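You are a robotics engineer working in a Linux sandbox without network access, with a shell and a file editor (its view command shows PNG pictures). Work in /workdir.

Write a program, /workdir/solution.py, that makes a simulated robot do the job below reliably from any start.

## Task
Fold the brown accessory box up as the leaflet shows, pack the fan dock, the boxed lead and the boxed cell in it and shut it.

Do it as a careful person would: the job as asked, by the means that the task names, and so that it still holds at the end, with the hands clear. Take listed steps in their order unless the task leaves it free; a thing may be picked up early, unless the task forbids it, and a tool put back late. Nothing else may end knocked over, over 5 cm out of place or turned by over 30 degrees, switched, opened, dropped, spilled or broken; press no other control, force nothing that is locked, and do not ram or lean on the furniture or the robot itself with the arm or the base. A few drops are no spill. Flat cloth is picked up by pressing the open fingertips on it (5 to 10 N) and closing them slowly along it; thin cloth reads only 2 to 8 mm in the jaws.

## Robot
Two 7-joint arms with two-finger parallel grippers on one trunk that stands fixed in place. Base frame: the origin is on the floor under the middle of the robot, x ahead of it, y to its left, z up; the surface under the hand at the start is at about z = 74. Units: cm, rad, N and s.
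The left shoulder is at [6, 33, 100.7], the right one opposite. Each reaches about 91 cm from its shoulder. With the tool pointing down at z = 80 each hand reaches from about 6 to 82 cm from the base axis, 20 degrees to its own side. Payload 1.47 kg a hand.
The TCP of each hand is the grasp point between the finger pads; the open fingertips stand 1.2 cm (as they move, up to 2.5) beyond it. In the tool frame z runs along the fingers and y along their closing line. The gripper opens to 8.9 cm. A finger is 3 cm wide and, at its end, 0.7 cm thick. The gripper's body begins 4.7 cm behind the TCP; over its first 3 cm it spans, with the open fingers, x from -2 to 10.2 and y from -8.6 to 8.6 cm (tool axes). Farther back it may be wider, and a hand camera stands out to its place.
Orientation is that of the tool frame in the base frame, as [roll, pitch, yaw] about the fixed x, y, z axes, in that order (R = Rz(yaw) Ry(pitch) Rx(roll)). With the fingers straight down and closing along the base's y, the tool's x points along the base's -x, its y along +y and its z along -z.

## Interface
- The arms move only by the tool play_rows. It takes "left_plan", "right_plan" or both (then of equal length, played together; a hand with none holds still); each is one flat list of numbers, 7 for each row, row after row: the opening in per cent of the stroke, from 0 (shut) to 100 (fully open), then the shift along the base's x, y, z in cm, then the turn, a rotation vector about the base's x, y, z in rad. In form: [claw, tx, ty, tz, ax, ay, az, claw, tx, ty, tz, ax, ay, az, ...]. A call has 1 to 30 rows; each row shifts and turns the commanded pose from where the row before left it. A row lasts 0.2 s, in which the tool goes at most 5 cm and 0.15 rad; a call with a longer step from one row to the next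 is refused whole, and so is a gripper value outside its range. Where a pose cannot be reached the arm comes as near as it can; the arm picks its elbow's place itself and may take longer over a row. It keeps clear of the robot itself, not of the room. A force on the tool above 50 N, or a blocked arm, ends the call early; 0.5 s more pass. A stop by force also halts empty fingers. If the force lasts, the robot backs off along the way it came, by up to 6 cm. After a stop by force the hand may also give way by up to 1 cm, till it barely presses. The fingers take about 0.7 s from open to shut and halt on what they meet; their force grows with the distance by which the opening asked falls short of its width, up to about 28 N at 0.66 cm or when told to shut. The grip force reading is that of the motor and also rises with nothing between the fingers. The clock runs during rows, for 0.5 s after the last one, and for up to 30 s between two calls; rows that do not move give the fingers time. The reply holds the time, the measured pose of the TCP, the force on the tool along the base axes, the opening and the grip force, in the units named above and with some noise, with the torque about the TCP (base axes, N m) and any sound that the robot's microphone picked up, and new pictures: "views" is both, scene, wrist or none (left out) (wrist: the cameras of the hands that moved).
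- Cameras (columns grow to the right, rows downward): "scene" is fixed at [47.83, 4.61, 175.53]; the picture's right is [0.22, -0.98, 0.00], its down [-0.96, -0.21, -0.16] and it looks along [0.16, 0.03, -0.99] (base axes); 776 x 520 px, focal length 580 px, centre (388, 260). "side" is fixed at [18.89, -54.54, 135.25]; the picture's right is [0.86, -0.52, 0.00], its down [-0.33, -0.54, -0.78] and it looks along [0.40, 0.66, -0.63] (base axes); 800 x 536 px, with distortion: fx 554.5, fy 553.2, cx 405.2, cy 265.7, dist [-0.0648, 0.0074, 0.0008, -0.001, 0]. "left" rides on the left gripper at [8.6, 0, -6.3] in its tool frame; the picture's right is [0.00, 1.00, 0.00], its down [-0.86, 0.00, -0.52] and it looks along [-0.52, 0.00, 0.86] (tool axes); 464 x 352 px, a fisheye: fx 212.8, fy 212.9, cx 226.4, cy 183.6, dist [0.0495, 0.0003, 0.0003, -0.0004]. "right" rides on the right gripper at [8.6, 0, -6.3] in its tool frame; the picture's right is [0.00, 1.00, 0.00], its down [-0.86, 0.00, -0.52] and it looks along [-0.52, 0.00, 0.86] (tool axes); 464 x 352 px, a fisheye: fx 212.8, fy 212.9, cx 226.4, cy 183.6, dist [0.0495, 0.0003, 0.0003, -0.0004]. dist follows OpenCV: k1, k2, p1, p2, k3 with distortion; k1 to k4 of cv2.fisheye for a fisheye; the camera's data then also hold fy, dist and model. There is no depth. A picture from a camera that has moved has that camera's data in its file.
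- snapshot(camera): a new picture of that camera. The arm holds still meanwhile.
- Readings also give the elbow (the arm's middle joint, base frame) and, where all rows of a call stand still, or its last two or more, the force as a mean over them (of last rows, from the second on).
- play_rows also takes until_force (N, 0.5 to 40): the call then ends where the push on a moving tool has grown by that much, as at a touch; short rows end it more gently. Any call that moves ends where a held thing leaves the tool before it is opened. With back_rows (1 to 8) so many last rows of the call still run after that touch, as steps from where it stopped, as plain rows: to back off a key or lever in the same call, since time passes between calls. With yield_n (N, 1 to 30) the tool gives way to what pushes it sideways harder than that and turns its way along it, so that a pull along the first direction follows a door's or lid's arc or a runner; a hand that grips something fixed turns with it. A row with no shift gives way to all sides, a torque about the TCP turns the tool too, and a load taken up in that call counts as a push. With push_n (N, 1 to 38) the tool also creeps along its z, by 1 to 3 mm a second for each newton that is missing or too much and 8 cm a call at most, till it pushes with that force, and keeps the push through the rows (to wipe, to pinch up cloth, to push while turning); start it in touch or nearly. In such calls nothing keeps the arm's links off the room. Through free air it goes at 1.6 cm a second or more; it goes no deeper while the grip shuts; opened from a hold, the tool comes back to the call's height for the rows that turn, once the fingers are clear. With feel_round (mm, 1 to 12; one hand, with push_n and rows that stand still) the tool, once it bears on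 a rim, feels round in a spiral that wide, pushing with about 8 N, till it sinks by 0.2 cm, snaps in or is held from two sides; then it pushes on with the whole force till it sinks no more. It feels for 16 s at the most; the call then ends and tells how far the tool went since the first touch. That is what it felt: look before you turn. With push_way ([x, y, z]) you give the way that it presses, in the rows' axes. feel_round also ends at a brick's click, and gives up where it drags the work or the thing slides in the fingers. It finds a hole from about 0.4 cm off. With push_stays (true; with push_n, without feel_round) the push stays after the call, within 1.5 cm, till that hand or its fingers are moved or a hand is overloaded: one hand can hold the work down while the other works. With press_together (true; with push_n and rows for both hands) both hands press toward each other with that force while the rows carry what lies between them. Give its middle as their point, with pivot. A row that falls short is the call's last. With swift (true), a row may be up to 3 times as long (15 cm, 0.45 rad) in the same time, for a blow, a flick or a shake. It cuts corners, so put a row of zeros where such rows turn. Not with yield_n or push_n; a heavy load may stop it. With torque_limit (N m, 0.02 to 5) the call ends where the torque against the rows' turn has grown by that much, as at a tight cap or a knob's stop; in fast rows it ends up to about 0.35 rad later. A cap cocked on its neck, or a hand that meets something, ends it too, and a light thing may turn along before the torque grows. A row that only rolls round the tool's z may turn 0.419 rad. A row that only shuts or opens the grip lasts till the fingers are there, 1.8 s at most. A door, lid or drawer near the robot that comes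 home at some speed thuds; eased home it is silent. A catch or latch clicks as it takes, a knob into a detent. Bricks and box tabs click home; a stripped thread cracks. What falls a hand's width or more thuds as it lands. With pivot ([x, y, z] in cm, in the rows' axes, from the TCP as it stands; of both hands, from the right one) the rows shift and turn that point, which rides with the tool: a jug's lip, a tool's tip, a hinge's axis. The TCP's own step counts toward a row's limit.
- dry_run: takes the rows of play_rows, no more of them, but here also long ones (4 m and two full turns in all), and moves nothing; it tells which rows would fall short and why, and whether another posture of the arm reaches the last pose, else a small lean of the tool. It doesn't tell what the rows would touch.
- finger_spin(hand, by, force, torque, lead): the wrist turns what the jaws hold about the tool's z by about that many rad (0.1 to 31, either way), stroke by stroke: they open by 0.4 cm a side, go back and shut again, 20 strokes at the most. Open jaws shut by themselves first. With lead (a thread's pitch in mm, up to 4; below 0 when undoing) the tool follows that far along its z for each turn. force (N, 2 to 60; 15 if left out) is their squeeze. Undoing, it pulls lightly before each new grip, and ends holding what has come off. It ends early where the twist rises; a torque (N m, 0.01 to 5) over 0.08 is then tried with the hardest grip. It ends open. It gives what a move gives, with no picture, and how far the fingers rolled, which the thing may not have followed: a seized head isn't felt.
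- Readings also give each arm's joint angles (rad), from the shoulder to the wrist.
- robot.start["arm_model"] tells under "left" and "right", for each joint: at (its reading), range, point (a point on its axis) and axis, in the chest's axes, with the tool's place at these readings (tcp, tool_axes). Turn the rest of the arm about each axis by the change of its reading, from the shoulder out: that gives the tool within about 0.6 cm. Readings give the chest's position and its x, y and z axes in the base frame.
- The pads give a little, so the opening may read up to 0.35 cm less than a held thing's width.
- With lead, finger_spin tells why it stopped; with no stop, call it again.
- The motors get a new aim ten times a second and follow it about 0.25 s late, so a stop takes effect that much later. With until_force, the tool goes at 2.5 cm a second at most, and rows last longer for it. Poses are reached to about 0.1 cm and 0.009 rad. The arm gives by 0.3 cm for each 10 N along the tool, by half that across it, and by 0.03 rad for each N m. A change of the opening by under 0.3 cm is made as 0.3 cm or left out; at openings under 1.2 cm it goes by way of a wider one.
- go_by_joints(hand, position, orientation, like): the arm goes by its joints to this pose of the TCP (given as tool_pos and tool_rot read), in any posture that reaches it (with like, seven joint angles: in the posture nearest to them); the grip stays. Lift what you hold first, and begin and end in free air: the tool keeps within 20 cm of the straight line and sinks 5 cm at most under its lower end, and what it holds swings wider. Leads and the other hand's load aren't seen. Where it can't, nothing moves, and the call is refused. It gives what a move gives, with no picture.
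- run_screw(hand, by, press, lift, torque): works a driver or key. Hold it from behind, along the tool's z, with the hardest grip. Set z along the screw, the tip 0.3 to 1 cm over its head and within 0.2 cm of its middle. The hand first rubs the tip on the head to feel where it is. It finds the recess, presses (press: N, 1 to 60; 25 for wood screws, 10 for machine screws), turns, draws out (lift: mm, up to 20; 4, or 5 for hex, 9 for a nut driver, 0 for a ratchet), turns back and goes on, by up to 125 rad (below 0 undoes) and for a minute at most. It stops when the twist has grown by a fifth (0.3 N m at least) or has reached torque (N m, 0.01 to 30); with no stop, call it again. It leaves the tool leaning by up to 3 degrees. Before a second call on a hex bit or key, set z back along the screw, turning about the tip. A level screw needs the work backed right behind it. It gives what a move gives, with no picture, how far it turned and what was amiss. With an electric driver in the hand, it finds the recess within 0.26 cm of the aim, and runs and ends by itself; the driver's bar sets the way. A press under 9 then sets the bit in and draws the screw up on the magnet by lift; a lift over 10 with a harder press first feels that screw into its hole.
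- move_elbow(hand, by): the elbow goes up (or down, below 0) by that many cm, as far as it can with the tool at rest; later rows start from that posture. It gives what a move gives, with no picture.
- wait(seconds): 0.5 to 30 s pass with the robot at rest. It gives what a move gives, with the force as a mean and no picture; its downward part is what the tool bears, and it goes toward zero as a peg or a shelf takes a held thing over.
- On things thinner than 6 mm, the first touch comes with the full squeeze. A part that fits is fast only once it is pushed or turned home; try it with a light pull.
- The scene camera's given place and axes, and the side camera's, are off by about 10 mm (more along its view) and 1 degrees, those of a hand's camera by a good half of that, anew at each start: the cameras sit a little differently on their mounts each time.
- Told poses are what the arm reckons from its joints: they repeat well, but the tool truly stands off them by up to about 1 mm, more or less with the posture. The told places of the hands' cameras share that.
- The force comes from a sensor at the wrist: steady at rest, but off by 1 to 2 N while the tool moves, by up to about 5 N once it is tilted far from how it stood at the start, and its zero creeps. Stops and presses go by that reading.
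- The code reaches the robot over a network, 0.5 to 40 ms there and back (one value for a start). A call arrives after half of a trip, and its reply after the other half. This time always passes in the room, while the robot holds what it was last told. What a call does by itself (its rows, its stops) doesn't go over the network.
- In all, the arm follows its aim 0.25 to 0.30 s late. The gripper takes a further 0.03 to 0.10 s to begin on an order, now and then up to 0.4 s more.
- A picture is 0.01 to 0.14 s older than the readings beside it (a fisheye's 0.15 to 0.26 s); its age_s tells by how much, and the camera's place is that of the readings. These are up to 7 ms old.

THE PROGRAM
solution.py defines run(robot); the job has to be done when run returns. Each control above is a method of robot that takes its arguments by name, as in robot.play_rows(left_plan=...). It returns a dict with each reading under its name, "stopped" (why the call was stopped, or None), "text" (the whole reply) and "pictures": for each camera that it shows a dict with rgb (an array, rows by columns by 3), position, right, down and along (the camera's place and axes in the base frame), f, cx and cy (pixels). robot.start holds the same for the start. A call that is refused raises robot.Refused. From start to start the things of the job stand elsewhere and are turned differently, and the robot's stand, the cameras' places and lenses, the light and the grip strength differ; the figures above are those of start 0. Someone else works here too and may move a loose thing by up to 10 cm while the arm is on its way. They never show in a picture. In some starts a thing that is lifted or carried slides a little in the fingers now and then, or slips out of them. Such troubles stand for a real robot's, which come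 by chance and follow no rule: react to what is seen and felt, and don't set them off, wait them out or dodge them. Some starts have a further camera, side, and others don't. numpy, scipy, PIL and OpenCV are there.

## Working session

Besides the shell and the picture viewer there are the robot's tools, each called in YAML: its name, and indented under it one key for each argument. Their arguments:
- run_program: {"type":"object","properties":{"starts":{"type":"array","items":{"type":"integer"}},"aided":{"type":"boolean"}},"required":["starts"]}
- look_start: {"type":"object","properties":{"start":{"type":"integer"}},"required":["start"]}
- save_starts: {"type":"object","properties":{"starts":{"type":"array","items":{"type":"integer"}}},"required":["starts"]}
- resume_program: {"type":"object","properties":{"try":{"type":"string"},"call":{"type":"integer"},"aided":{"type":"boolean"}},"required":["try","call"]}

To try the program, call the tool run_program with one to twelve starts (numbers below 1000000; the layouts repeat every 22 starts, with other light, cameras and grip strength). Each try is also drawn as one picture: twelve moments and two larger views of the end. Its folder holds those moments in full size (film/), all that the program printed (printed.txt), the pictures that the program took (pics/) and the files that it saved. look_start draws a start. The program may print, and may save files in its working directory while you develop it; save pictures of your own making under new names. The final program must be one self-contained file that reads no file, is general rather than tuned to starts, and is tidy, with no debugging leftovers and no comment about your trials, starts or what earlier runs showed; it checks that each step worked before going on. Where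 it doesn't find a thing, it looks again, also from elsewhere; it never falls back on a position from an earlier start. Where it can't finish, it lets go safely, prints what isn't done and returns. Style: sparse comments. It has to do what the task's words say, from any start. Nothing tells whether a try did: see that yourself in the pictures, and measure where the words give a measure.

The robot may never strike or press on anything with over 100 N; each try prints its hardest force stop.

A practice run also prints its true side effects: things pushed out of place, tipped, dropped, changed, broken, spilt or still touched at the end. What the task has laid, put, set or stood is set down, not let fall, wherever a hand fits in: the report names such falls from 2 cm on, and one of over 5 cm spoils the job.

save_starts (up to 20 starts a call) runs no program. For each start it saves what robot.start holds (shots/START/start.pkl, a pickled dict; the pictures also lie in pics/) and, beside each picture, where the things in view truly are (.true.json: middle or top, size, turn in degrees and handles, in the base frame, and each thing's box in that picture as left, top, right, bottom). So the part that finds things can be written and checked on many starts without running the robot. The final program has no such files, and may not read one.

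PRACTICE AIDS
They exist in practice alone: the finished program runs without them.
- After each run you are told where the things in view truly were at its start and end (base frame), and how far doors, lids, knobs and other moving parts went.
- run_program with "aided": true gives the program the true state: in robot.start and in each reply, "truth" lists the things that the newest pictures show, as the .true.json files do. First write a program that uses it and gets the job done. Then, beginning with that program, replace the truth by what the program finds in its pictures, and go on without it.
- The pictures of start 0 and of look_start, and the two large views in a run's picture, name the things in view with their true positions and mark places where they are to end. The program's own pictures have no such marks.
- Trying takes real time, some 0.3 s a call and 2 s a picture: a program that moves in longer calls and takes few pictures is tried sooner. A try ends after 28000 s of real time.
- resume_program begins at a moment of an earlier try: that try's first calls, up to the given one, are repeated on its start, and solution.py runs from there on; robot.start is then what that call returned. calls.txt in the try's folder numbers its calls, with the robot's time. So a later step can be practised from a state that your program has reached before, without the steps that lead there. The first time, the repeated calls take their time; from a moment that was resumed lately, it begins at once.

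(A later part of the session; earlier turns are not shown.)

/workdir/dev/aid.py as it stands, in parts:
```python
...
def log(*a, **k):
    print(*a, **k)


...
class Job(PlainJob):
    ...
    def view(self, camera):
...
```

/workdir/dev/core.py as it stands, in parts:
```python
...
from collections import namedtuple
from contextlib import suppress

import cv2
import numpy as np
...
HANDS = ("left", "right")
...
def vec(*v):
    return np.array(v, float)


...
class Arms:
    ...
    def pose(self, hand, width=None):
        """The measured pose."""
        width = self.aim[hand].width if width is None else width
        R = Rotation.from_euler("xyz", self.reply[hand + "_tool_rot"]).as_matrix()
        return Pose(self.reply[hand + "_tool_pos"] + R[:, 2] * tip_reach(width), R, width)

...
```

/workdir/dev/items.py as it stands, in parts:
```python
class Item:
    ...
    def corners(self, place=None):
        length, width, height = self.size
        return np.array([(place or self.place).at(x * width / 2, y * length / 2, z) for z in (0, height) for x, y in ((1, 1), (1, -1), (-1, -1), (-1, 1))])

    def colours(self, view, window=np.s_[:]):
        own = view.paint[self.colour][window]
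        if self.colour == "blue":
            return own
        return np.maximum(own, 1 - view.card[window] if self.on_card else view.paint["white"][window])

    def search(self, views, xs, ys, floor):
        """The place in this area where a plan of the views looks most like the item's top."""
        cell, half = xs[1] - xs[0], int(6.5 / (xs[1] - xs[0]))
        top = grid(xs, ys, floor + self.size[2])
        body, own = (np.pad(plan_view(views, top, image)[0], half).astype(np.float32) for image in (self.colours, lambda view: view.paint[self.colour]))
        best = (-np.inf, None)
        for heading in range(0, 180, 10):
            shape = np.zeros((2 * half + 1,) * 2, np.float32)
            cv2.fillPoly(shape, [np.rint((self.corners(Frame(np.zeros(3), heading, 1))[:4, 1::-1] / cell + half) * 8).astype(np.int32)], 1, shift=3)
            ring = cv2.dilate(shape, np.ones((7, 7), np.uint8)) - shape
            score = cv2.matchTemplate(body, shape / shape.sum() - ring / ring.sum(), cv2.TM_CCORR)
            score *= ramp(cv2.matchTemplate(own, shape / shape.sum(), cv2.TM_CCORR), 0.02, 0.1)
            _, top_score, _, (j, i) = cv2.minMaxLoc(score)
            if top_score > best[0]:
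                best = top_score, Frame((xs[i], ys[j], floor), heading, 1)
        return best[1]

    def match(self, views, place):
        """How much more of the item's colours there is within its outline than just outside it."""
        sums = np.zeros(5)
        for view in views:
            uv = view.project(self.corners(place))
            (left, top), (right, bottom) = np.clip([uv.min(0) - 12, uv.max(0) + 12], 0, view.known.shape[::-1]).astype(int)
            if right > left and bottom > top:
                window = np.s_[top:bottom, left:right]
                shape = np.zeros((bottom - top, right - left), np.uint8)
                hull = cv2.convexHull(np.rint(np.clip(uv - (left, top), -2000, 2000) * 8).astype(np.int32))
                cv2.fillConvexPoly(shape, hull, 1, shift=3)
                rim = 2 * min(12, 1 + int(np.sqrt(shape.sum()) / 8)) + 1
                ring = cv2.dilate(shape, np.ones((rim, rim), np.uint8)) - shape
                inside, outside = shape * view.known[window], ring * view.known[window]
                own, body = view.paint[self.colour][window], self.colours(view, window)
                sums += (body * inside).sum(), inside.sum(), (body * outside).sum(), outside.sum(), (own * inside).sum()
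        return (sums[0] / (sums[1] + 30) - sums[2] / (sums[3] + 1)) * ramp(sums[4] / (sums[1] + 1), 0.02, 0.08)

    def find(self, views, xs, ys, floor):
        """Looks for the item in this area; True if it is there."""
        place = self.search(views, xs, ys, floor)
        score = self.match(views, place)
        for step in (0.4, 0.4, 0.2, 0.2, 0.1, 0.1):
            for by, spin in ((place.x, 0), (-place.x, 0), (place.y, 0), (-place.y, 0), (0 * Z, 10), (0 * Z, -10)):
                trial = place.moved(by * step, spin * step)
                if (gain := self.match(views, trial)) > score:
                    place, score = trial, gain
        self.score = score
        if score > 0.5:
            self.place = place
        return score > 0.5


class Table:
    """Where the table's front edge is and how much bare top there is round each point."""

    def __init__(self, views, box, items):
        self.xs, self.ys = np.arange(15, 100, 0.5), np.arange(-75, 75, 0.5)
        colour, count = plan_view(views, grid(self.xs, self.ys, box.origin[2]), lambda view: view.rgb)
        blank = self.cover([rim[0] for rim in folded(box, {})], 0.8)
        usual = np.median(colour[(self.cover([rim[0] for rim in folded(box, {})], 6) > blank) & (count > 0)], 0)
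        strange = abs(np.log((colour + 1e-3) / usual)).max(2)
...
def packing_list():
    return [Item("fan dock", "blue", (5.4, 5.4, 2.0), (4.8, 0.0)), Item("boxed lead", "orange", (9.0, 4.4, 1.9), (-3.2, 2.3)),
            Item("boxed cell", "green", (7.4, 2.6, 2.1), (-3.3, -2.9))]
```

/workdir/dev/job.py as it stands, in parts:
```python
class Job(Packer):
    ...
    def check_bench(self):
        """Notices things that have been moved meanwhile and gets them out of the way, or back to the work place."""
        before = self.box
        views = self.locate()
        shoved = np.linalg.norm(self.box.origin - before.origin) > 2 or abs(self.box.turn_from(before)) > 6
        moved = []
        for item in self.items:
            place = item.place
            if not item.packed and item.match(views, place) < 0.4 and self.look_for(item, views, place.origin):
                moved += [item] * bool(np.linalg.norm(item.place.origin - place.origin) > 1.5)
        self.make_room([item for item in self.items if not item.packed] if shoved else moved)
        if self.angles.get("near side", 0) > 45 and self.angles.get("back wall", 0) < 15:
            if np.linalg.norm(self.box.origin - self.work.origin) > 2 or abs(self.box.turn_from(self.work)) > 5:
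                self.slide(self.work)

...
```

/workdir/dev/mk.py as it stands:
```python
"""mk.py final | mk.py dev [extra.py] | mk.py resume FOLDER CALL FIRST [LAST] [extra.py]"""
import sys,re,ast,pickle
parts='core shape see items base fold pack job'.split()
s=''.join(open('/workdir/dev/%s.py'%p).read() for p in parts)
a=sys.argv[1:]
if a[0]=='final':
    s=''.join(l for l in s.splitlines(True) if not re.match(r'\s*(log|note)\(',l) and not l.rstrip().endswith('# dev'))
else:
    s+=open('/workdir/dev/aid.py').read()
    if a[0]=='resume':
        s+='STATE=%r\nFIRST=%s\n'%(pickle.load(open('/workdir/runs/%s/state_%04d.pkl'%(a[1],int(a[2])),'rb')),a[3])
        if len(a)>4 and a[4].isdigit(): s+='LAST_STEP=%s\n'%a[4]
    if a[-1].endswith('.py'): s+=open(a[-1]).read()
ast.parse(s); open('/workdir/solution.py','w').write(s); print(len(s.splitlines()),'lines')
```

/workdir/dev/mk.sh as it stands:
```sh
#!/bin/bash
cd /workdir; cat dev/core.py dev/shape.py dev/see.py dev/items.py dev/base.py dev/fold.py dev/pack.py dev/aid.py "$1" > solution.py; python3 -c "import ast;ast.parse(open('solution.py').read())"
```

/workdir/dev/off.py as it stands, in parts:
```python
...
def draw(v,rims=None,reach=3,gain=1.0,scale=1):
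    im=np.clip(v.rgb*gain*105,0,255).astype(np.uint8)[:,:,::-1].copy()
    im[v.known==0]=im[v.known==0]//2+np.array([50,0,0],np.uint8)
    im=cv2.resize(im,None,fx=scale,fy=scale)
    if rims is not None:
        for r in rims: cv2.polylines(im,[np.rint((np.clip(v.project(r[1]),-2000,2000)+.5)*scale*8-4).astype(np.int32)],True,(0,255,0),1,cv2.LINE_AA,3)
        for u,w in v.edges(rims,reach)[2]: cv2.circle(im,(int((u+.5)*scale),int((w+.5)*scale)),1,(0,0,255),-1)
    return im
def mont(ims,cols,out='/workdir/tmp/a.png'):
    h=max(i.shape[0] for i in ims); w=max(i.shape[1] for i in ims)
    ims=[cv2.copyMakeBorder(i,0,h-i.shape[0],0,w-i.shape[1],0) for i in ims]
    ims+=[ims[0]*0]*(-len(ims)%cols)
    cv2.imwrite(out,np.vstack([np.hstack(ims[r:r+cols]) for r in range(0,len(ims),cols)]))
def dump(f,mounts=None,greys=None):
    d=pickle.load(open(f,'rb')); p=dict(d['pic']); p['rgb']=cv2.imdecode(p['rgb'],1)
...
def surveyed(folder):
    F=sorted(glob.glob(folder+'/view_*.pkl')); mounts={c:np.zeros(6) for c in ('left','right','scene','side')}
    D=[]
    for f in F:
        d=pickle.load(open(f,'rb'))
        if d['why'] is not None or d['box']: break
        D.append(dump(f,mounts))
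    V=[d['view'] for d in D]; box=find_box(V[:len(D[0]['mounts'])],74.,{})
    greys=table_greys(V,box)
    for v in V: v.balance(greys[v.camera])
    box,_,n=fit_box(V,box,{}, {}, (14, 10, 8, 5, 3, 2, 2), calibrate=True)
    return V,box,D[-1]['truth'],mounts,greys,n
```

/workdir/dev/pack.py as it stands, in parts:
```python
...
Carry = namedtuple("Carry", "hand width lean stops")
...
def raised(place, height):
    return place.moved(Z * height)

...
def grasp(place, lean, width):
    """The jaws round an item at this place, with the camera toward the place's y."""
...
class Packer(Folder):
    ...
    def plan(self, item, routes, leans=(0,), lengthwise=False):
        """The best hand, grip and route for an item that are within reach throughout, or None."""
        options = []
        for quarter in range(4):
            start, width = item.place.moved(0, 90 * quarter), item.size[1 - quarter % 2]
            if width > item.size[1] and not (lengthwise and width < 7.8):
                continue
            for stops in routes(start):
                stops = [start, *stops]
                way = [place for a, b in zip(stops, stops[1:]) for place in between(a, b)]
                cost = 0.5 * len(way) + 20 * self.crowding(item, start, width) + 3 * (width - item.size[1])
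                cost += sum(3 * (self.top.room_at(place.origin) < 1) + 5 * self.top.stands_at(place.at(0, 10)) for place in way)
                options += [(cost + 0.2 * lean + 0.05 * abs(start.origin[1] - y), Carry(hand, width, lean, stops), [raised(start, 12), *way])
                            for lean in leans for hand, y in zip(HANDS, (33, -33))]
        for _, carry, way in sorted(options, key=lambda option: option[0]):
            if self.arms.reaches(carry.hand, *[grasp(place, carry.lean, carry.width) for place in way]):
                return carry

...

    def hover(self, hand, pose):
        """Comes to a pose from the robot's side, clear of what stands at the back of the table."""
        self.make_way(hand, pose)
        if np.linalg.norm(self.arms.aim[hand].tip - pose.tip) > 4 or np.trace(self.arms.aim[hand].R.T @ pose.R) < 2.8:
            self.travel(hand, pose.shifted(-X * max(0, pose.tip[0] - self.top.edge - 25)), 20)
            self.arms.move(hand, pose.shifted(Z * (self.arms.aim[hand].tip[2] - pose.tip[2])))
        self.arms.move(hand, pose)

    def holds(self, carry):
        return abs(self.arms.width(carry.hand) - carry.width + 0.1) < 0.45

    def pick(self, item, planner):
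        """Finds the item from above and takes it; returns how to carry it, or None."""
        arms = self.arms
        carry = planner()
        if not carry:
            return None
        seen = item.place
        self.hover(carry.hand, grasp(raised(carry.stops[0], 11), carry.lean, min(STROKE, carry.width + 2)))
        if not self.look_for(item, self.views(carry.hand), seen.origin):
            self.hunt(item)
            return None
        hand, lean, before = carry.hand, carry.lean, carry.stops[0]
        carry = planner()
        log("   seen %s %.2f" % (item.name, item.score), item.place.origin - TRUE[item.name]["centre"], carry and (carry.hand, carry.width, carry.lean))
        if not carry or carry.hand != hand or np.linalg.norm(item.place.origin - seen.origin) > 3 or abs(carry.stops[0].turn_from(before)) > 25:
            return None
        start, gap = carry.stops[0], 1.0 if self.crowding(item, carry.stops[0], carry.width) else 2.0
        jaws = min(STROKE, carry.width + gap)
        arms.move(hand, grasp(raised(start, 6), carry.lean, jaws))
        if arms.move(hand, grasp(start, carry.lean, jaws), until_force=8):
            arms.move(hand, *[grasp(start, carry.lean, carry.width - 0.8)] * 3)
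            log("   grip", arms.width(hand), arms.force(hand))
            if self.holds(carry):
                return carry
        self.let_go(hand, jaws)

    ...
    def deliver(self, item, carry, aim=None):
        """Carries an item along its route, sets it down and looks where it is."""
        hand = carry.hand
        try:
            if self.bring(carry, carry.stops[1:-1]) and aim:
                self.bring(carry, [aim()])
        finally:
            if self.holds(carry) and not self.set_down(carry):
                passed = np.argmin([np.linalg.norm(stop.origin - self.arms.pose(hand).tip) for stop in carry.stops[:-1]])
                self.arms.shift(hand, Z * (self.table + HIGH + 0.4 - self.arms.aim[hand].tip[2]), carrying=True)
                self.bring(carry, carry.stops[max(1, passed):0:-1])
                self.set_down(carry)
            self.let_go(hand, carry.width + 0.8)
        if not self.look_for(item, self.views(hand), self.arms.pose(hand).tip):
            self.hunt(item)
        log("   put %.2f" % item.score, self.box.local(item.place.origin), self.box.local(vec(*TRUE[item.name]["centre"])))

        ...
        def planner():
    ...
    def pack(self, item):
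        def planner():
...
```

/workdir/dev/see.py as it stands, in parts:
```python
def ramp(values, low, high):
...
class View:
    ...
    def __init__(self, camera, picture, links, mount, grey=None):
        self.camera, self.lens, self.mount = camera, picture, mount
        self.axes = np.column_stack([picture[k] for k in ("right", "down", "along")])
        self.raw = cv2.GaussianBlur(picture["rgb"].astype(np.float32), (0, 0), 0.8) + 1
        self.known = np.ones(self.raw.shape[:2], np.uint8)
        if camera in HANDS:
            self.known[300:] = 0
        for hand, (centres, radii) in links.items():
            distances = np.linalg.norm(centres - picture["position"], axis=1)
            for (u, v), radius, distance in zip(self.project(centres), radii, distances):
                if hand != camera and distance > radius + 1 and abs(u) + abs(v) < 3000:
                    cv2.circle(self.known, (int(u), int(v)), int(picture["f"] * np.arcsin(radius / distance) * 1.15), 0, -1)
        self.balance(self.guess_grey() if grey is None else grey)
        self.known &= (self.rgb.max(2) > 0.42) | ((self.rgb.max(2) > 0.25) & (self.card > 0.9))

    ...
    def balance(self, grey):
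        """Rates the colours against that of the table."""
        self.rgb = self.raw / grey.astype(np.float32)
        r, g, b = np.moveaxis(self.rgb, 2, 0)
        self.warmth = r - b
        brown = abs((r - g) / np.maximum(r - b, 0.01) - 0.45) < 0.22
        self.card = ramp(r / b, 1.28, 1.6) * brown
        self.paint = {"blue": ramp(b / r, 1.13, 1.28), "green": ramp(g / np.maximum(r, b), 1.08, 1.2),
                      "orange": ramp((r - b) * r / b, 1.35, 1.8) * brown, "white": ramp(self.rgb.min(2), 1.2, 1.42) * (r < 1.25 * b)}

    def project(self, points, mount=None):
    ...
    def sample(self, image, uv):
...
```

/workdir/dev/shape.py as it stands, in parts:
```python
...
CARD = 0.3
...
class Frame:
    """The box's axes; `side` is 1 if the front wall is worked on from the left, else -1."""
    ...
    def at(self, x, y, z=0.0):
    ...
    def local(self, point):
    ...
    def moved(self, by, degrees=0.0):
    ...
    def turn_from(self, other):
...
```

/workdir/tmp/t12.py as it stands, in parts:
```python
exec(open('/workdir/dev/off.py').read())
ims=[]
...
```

View /workdir/tmp/a.png

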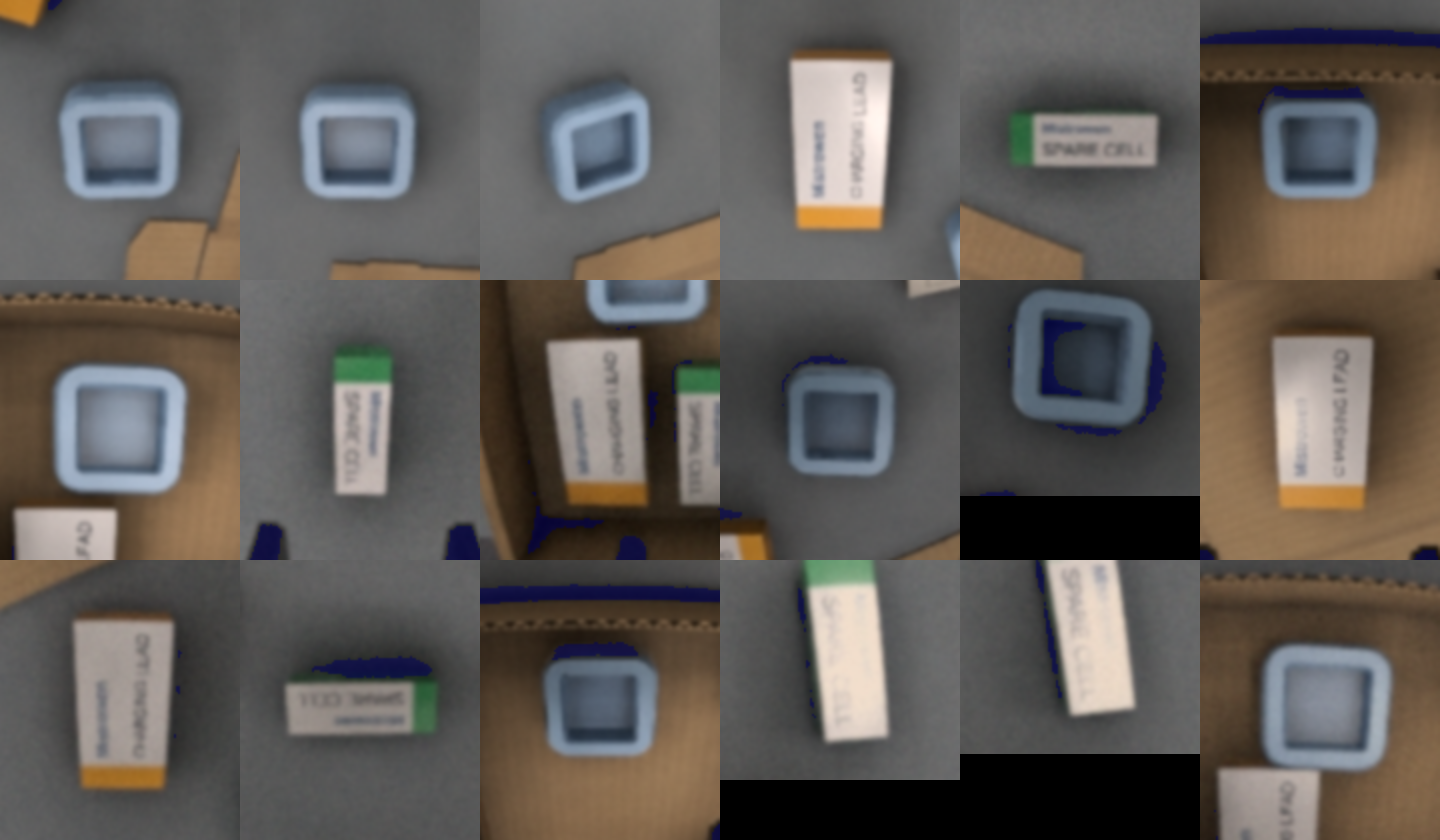

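```bash
cd /workdir && python3 - <<'E'
s=open('dev/see.py').read()
s=s.replace('''"white": ramp(self.rgb.min(2), 1.2, 1.42) * (r < 1.25 * b)}
''','''"white": ramp(self.rgb.min(2), 1.12, 1.32) * (r < 1.25 * b)}
        self.light = np.log(self.rgb.max(2))
''')
open('dev/see.py','w').write(s)
s=open('dev/items.py').read()
old=s[s.index("    def find(self"):s.index("class Table")]
new='''    def settle(self, views, place):
        """Fits the rim of the item's top, which is brighter than what lies round it; also returns how distinct it is."""
        length, width, height = self.size
        offsets, best = np.arange(-1.2, 1.21, 0.05), (-np.inf, None)
        for spin in np.arange(-12, 12.1, 1.5):
            trial, steps = place.moved(0 * Z, spin), []
            for across, size, along in ((trial.x, width, trial.y * length), (trial.y, length, trial.x * width)):
                lines = trial.at(0, 0, height) + offsets[:, None, None] * across + np.linspace(-0.35, 0.35, 11)[:, None] * along
                points = lines + np.multiply.outer([[size / 2 - 0.15, 0.15 - size / 2], [size / 2 + 0.15, -0.15 - size / 2]], across)[:, :, None, None]
                lights = [view.sample(view.light, view.project(points)) for view in views]
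                steps.append(np.mean([np.tanh(2 * (inner - outer)).mean((0, 2)) for inner, outer in lights], 0))
            x, y = steps
            if x.max() + y.max() > 2 * best[0]:
                best = (x.max() + y.max()) / 2, trial.moved(offsets[x.argmax()] * trial.x + offsets[y.argmax()] * trial.y)
        return best

    def find(self, views, xs, ys, floor):
        """Looks for the item in this area; True if it is there."""
        self.sharp, place = self.settle(views, self.search(views, xs, ys, floor))
        self.score = self.match(views, place)
        if self.score > 0.4:
            self.place = place
        return self.score > 0.4


'''
s=s.replace(old,new)
s=s.replace('''        return np.maximum(own, 1 - view.card[window] if self.on_card else view.paint["white"][window])''',
'''        body = np.maximum(own, 1 - view.card[window] if self.on_card else view.paint["white"][window])
        return cv2.morphologyEx(body, cv2.MORPH_CLOSE, np.ones((5, 5), np.uint8))''')
open('dev/items.py','w').write(s)
E
cat > tmp/t8.py <<'E'
exec(open('/workdir/dev/off.py').read())
items=packing_list(); R={}
for folder in sys.argv[1:]:
  for f in sorted(glob.glob(folder+'/view_*.pkl')):
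    d=pickle.load(open(f,'rb'))
    if d['why'] and d['why'][1]=='locate' or d['camera'] not in HANDS or not d['box']: continue
    d=dump(f); v=d['view']; box=Frame(*d['box']); out=[]
    for it in items:
        t=d['truth'][it.name]; c=np.array(t['centre'])
        if it.name not in d['seen'] or np.linalg.norm(c-v.lens['position'])>24: continue
        u,w=v.project(c[None])[0]
        if not(40<w<270 and 60<u<400): continue
        it.on_card=bool((abs(box.local(c)[:2])<9).all())
        ok=it.find([v],*[np.arange(k-8,k+8,.25) for k in c[:2]],74+CARD*it.on_card); per=90 if it.colour=='blue' else 180
        e=np.linalg.norm(it.place.origin[:2]-c[:2]) if ok else 9; a=((it.place.heading-t['yaw']+per/2)%per-per/2) if ok else 0
        R.setdefault((it.name,it.on_card),[]).append((it.score,it.sharp,e,a))
        if e>.35 or abs(a)>3 or it.score<.55: print(f,it.name,it.on_card,np.array([it.score,it.sharp,e,a]))
for k,r in R.items(): r=abs(np.array(r)); print(k,len(r),'min',r.min(0)[:2],'med',np.median(r,0),'max',r.max(0)[2:])
E
time python3 tmp/t8.py runs/064_start9 runs/064_start18
```

```text
runs/064_start9/view_0603.pkl boxed cell False [ 0.86  0.85  0.45 -2.  ]
runs/064_start9/view_0632.pkl fan dock True [0.24 0.49 9.   0.  ]
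runs/064_start9/view_0682.pkl fan dock True [0.69 0.53 0.39 4.  ]
runs/064_start18/view_0047.pkl boxed lead False [0.   0.87 9.   0.  ]
('fan dock', False) 4 min [0.79 0.66] med [0.82 0.71 0.18 0.  ] max [0.21 1.5 ]
('boxed lead', False) 9 min [0.   0.81] med [0.83 0.86 0.11 0.5 ] max [9. 1.]
('boxed lead', True) 6 min [0.72 0.73] med [0.79 0.83 0.13 0.  ] max [0.18 1.5 ]
('boxed cell', False) 7 min [0.6  0.77] med [0.81 0.85 0.18 0.5 ] max [0.45 2.  ]
('fan dock', True) 5 min [0.24 0.35] med [0.69 0.49 0.35 0.5 ] max [9. 4.]
('boxed cell', True) 2 min [0.82 0.88] med [0.84 0.89 0.15 0.  ] max [0.16 0.  ]
real	0m1.735s
user	0m1.868s
sys	0m0.048s
```

```bash
cd /workdir && cat > tmp/t13.py <<'E'
exec(open('/workdir/dev/off.py').read())
ims=[]
for f in sys.argv[1:]:
    d=dump('runs/'+f+'.pkl'); v=d['view']
    p=(np.dstack([v.paint['blue'],v.paint['green'],v.paint['orange']])*255).astype(np.uint8)
    ims+=[cv2.imdecode(d['pic']['rgb'],1)[:,:,::-1],draw(v),p]
    for it in packing_list():
        u,w=v.project(np.array(d['truth'][it.name]['centre'])[None])[0].astype(int)
mont(ims,3)
E
python3 tmp/t13.py 064_start9/view_0632 064_start18/view_0047
```

```text
(no output)
```

View /workdir/tmp/a.png

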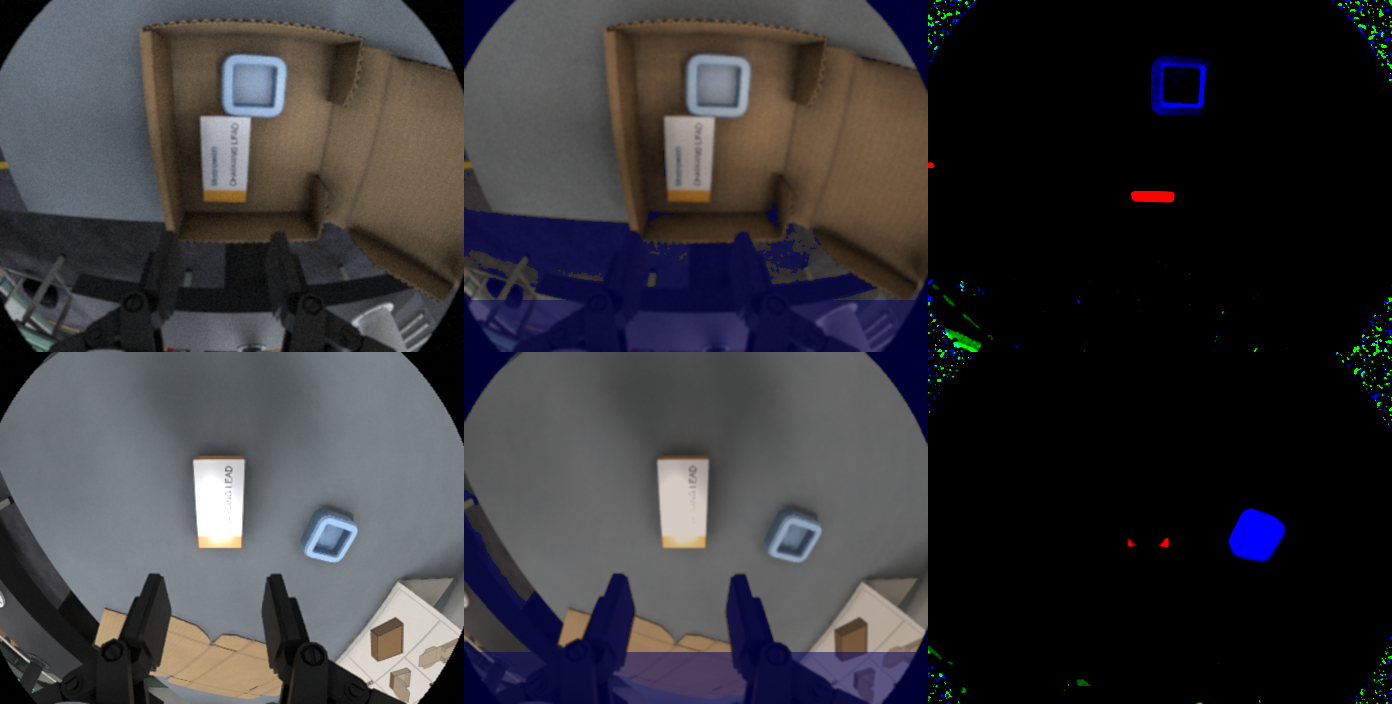

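```bash
cd /workdir && python3 - <<'E'
s=open('dev/items.py').read()
s=s.replace('''        own = view.paint[self.colour][window]
        if self.colour == "blue":
            return own
        body = np.maximum(own, 1 - view.card''','''        body = np.maximum(view.paint[self.colour][window], 1 - view.card''')
s=s.replace('''            score *= ramp(cv2.matchTemplate(own, shape / shape.sum(), cv2.TM_CCORR), 0.02, 0.1)
''','''            score *= 1 + ramp(cv2.matchTemplate(own, shape / shape.sum(), cv2.TM_CCORR), 0.02, 0.1)
''')
s=s.replace('''    def match(self, views, place):
        """How much more of the item's colours there is within its outline than just outside it."""''','''    def match(self, views, place):
        """How much more of the item's colours there is within its outline than just outside, and the share of its own colour."""''')
s=s.replace('''        return (sums[0] / (sums[1] + 30) - sums[2] / (sums[3] + 1)) * ramp(sums[4] / (sums[1] + 1), 0.02, 0.08)
''','''        return sums[0] / (sums[1] + 30) - sums[2] / (sums[3] + 1), sums[4] / (sums[1] + 1)
''')
old=s[s.index("    def find(self"):s.index("class Table")]
new='''    def find(self, views, xs, ys, floor):
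        """Looks for the item in this area; True if it is there. Glare may wash out its colour, but not its rim."""
        distinct, place = self.settle(views, self.search(views, xs, ys, floor))
        filled, coloured = self.match(views, place)
        self.score = vec(distinct, filled, coloured)  # dev
        found = filled > 0.4 and distinct > (0.25 if coloured > 0.04 else 0.65)
        if found:
            self.place = place
        return found


'''
s=s.replace(old,new)
open('dev/items.py','w').write(s)
s=open('dev/job.py').read()
s=s.replace("item.match(views, place) < 0.4","item.match(views, place)[0] < 0.4")
open('dev/job.py','w').write(s)
s=open('dev/pack.py').read()
s=s.replace('log("   seen %s %.2f" % (item.name, item.score),','log("   seen", item.name, item.score,').replace('log("   put %.2f" % item.score,','log("   put", item.score,')
s=s.replace('''                options += [(cost + 0.2 * lean + 0.05 * abs(start.origin[1] - y), Carry(hand, width, lean, stops), [raised(start, 12), *way])
                            for lean in leans for hand, y in zip(HANDS, (33, -33))]
''','''                for lean, (hand, y) in product(leans, zip(HANDS, (33, -33))):
                    effort = 0.2 * lean + 0.05 * abs(start.origin[1] - y) - 4 * self.hovers(hand, grasp(raised(start, 11), lean, width))
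                    options.append((cost + effort, Carry(hand, width, lean, stops), [raised(start, 12), *way]))
''')
s=s.replace('''    def hover(self, hand, pose):''','''    def hovers(self, hand, pose):
        aim = self.arms.aim[hand]
        return np.linalg.norm(aim.tip - pose.tip) < 4 and np.trace(aim.R.T @ pose.R) > 2.8

    def hover(self, hand, pose):''')
s=s.replace('''        if np.linalg.norm(self.arms.aim[hand].tip - pose.tip) > 4 or np.trace(self.arms.aim[hand].R.T @ pose.R) < 2.8:
''','''        if not self.hovers(hand, pose):
''')
s=s.replace('''        hand, lean, before = carry.hand, carry.lean, carry.stops[0]
        carry = planner()
''','''        hand, carry = carry.hand, planner()
''')
s=s.replace('''        if not carry or carry.hand != hand or np.linalg.norm(item.place.origin - seen.origin) > 3 or abs(carry.stops[0].turn_from(before)) > 25:
''','''        if not carry or carry.hand != hand or not self.hovers(hand, grasp(raised(carry.stops[0], 11), carry.lean, carry.width)):
''')
s=s.replace('''        return abs(self.arms.width(carry.hand) - carry.width + 0.1) < 0.45''','''        return -0.8 < self.arms.width(carry.hand) - carry.width < 0.35''')
s=s.replace("carry.width - 0.8","carry.width - 1.2")
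open('dev/pack.py','w').write(s)
s=open('dev/core.py').read()
s=s.replace("from contextlib import suppress\n","from contextlib import suppress\nfrom itertools import product\n")
open('dev/core.py','w').write(s)
s=open('tmp/t8.py').read()
s=s.replace("(it.score,it.sharp,e,a)","(*it.score,e,a)").replace("it.score<.55","it.score[1]<.55").replace("[it.score,it.sharp,e,a]","[*it.score,e,a]").replace("[:2],'med'","[:3],'med'").replace("max(0)[2:]","max(0)[3:]")
s=s.replace("        R.setdefault","""        for o in items:
            if o is not it and np.linalg.norm(np.array(d['truth'][o.name]['centre'])-c)>9:
                o.on_card=it.on_card
                if o.find([v],*[np.arange(k-3,k+3,.25) for k in c[:2]],74+CARD*it.on_card): print('FALSE',f,o.name,'on',it.name,o.score)
        R.setdefault""")
open('tmp/t8.py','w').write(s)
E
time python3 tmp/t8.py runs/064_start9 runs/064_start18
cat > tmp/t14.py <<'E'
exec(open('/workdir/dev/off.py').read())
for folder in sys.argv[1:]:
    V,box,T,mounts,greys,n=surveyed(folder); out=[]; t0=time.time()
    for it in packing_list():
        ok=it.find(V,np.arange(20,100,.4),np.arange(-75,70,.4),74.); t=T.get(it.name); per=90 if it.colour=='blue' else 180
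        out+=[it.name[-4:],it.score,(it.place.origin[:2]-t['centre'][:2]) if ok and t else None, ok and t and round((it.place.heading-t['yaw']+per/2)%per-per/2)]
    print(folder[5:],*out,'%.1fs'%(time.time()-t0))
E
python3 tmp/t14.py runs/062_* runs/063_* runs/064_*
```

```text
runs/064_start9/view_0603.pkl boxed cell False [ 0.85  0.86  0.13  0.45 -2.  ]
runs/064_start9/view_0632.pkl fan dock True [0.49 0.71 0.24 0.45 1.5 ]
runs/064_start9/view_0682.pkl fan dock True [0.53 0.73 0.7  0.39 4.5 ]
runs/064_start18/view_0528.pkl fan dock True [0.35 0.89 0.75 0.35 0.  ]
('fan dock', False) 4 min [0.66 0.81 0.81] med [0.71 0.83 0.83 0.18 0.  ] max [0.21 1.5 ]
('boxed lead', False) 9 min [0.81 0.81 0.02] med [0.86 0.86 0.09 0.05 0.5 ] max [0.25 1.  ]
('boxed lead', True) 6 min [0.73 0.72 0.09] med [0.83 0.79 0.11 0.13 0.  ] max [0.18 1.5 ]
('boxed cell', False) 7 min [0.77 0.6  0.13] med [0.85 0.81 0.23 0.18 0.5 ] max [0.45 2.  ]
('fan dock', True) 5 min [0.35 0.71 0.24] med [0.49 0.81 0.7  0.35 1.5 ] max [0.45 4.5 ]
('boxed cell', True) 2 min [0.88 0.82 0.19] med [0.89 0.84 0.2  0.15 0.  ] max [0.16 0.  ]
062_start0 dock [0.37 0.83 0.74] [-0.13 -0.1 ] 1 lead [0.36 0.82 0.18] [-0.21 -0.13] 0 cell [0.39 0.88 0.44] [-0.2   0.16] 0 0.6s
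062_start13 dock [0.35 0.82 0.81] [-0.34 -0.07] 2 lead [0.32 0.83 0.26] [-0.13 -0.06] 0 cell [0.41 0.87 0.4 ] [0.01 0.11] 0 0.5s
062_start18 dock [0.33 0.81 0.81] [-0.36 -0.01] 0 lead [0.52 0.82 0.19] [-0.18 -0.13] 0 cell [0.45 0.9  0.36] [0.01 0.21] 0 0.5s
062_start20 dock [0.3  0.77 0.74] [-0.02 -0.32] -2 lead [0.54 0.77 0.14] [ 0.03 -0.22] 0 cell [0.4  0.87 0.44] [-0.26 -0.04] 0 0.6s
062_start6 dock [0.25 0.83 0.82] [-0.05 -0.08] 0 lead [0.49 0.84 0.21] [ 0.04 -0.09] 0 cell [0.43 0.88 0.34] [-0.06  0.13] 0 0.6s
062_start9 dock [0.33 0.78 0.77] [-0.22 -0.27] 1 lead [0.46 0.81 0.23] [-0.   -0.18] 1 cell [0.37 0.88 0.43] [-0.34  0.09] -2 0.5s
063_start0 dock [0.36 0.83 0.74] [-0.07 -0.08] -3 lead [0.36 0.8  0.18] [-0.17 -0.16] 0 cell [0.39 0.88 0.43] [-0.2   0.16] 0 0.6s
063_start18 dock [0.34 0.81 0.81] [-0.36 -0.01] 0 lead [0.52 0.82 0.19] [-0.18 -0.13] 0 cell [0.45 0.89 0.36] [-0.01  0.26] 0 0.5s
064_start13 dock [0.37 0.82 0.8 ] [-0.34 -0.07] 2 lead [0.29 0.82 0.26] [-0.15 -0.1 ] 0 cell [0.43 0.87 0.4 ] [0.01 0.11] 0 0.6s
064_start18 dock [0.35 0.81 0.82] [-0.38 -0.05] 0 lead [0.54 0.83 0.18] [-0.19 -0.18] 0 cell [0.49 0.9  0.34] [0.01 0.21] 0 0.6s
064_start9 dock [0.36 0.79 0.78] [-0.19 -0.22] 1 lead [0.49 0.82 0.22] [-0.   -0.14] 0 cell [0.4  0.88 0.41] [-0.36  0.19] -2 0.5s
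real	0m3.089s
user	0m3.216s
sys	0m0.052s
```

```bash
cd /workdir && python3 - <<'E'
s=open('dev/items.py').read()
s=s.replace('''        offsets, best = np.arange(-1.2''','''        views = [view for view in views if view.sample(view.known, view.project(self.corners(place)[4:])).sum() > 1.5] or views
        offsets, best = np.arange(-1.2''')
s=s.replace("distinct > (0.25 if coloured > 0.04 else 0.65)",'distinct > (0.2 if coloured > (0.2 if self.colour == "blue" else 0.04) else 0.65)')
open('dev/items.py','w').write(s)
E
python3 tmp/t14.py runs/062_* runs/064_*;  python3 tmp/t8.py runs/064_start9 runs/064_start18 | grep FALSE; python3 dev/mk.py dev
```

```text
062_start0 dock [0.49 0.83 0.74] [-0.13 -0.1 ] 1 lead [0.54 0.82 0.18] [-0.21 -0.13] 0 cell [0.45 0.88 0.44] [-0.2   0.16] 0 0.6s
062_start13 dock [0.43 0.82 0.81] [-0.34 -0.07] 2 lead [0.55 0.83 0.26] [-0.13 -0.06] 0 cell [0.53 0.87 0.4 ] [0.01 0.11] 0 0.6s
062_start18 dock [0.37 0.81 0.81] [-0.36 -0.01] 0 lead [0.58 0.82 0.19] [-0.18 -0.13] 0 cell [0.53 0.9  0.36] [0.01 0.21] 0 0.6s
062_start20 dock [0.36 0.77 0.74] [-0.02 -0.32] -2 lead [0.62 0.77 0.14] [ 0.03 -0.22] 0 cell [0.43 0.87 0.44] [-0.26 -0.04] 0 0.6s
062_start6 dock [0.39 0.83 0.82] [-0.02 -0.05] 2 lead [0.59 0.84 0.21] [ 0.04 -0.09] 0 cell [0.57 0.88 0.34] [-0.06  0.13] 0 0.6s
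062_start9 dock [0.33 0.78 0.77] [-0.22 -0.27] 1 lead [0.51 0.81 0.23] [-0.   -0.18] 1 cell [0.44 0.88 0.43] [-0.34  0.09] -2 0.7s
064_start13 dock [0.44 0.82 0.8 ] [-0.31 -0.02] 1 lead [0.55 0.82 0.26] [-0.15 -0.1 ] 0 cell [0.55 0.87 0.4 ] [0.01 0.11] 0 0.6s
064_start18 dock [0.38 0.81 0.82] [-0.38 -0.05] 0 lead [0.6  0.83 0.18] [-0.19 -0.18] 0 cell [0.56 0.9  0.34] [0.01 0.21] 0 0.7s
064_start9 dock [0.36 0.79 0.78] [-0.19 -0.22] 1 lead [0.54 0.82 0.22] [-0.   -0.14] 0 cell [0.46 0.88 0.41] [-0.36  0.19] -2 0.7s
1644 lines
```

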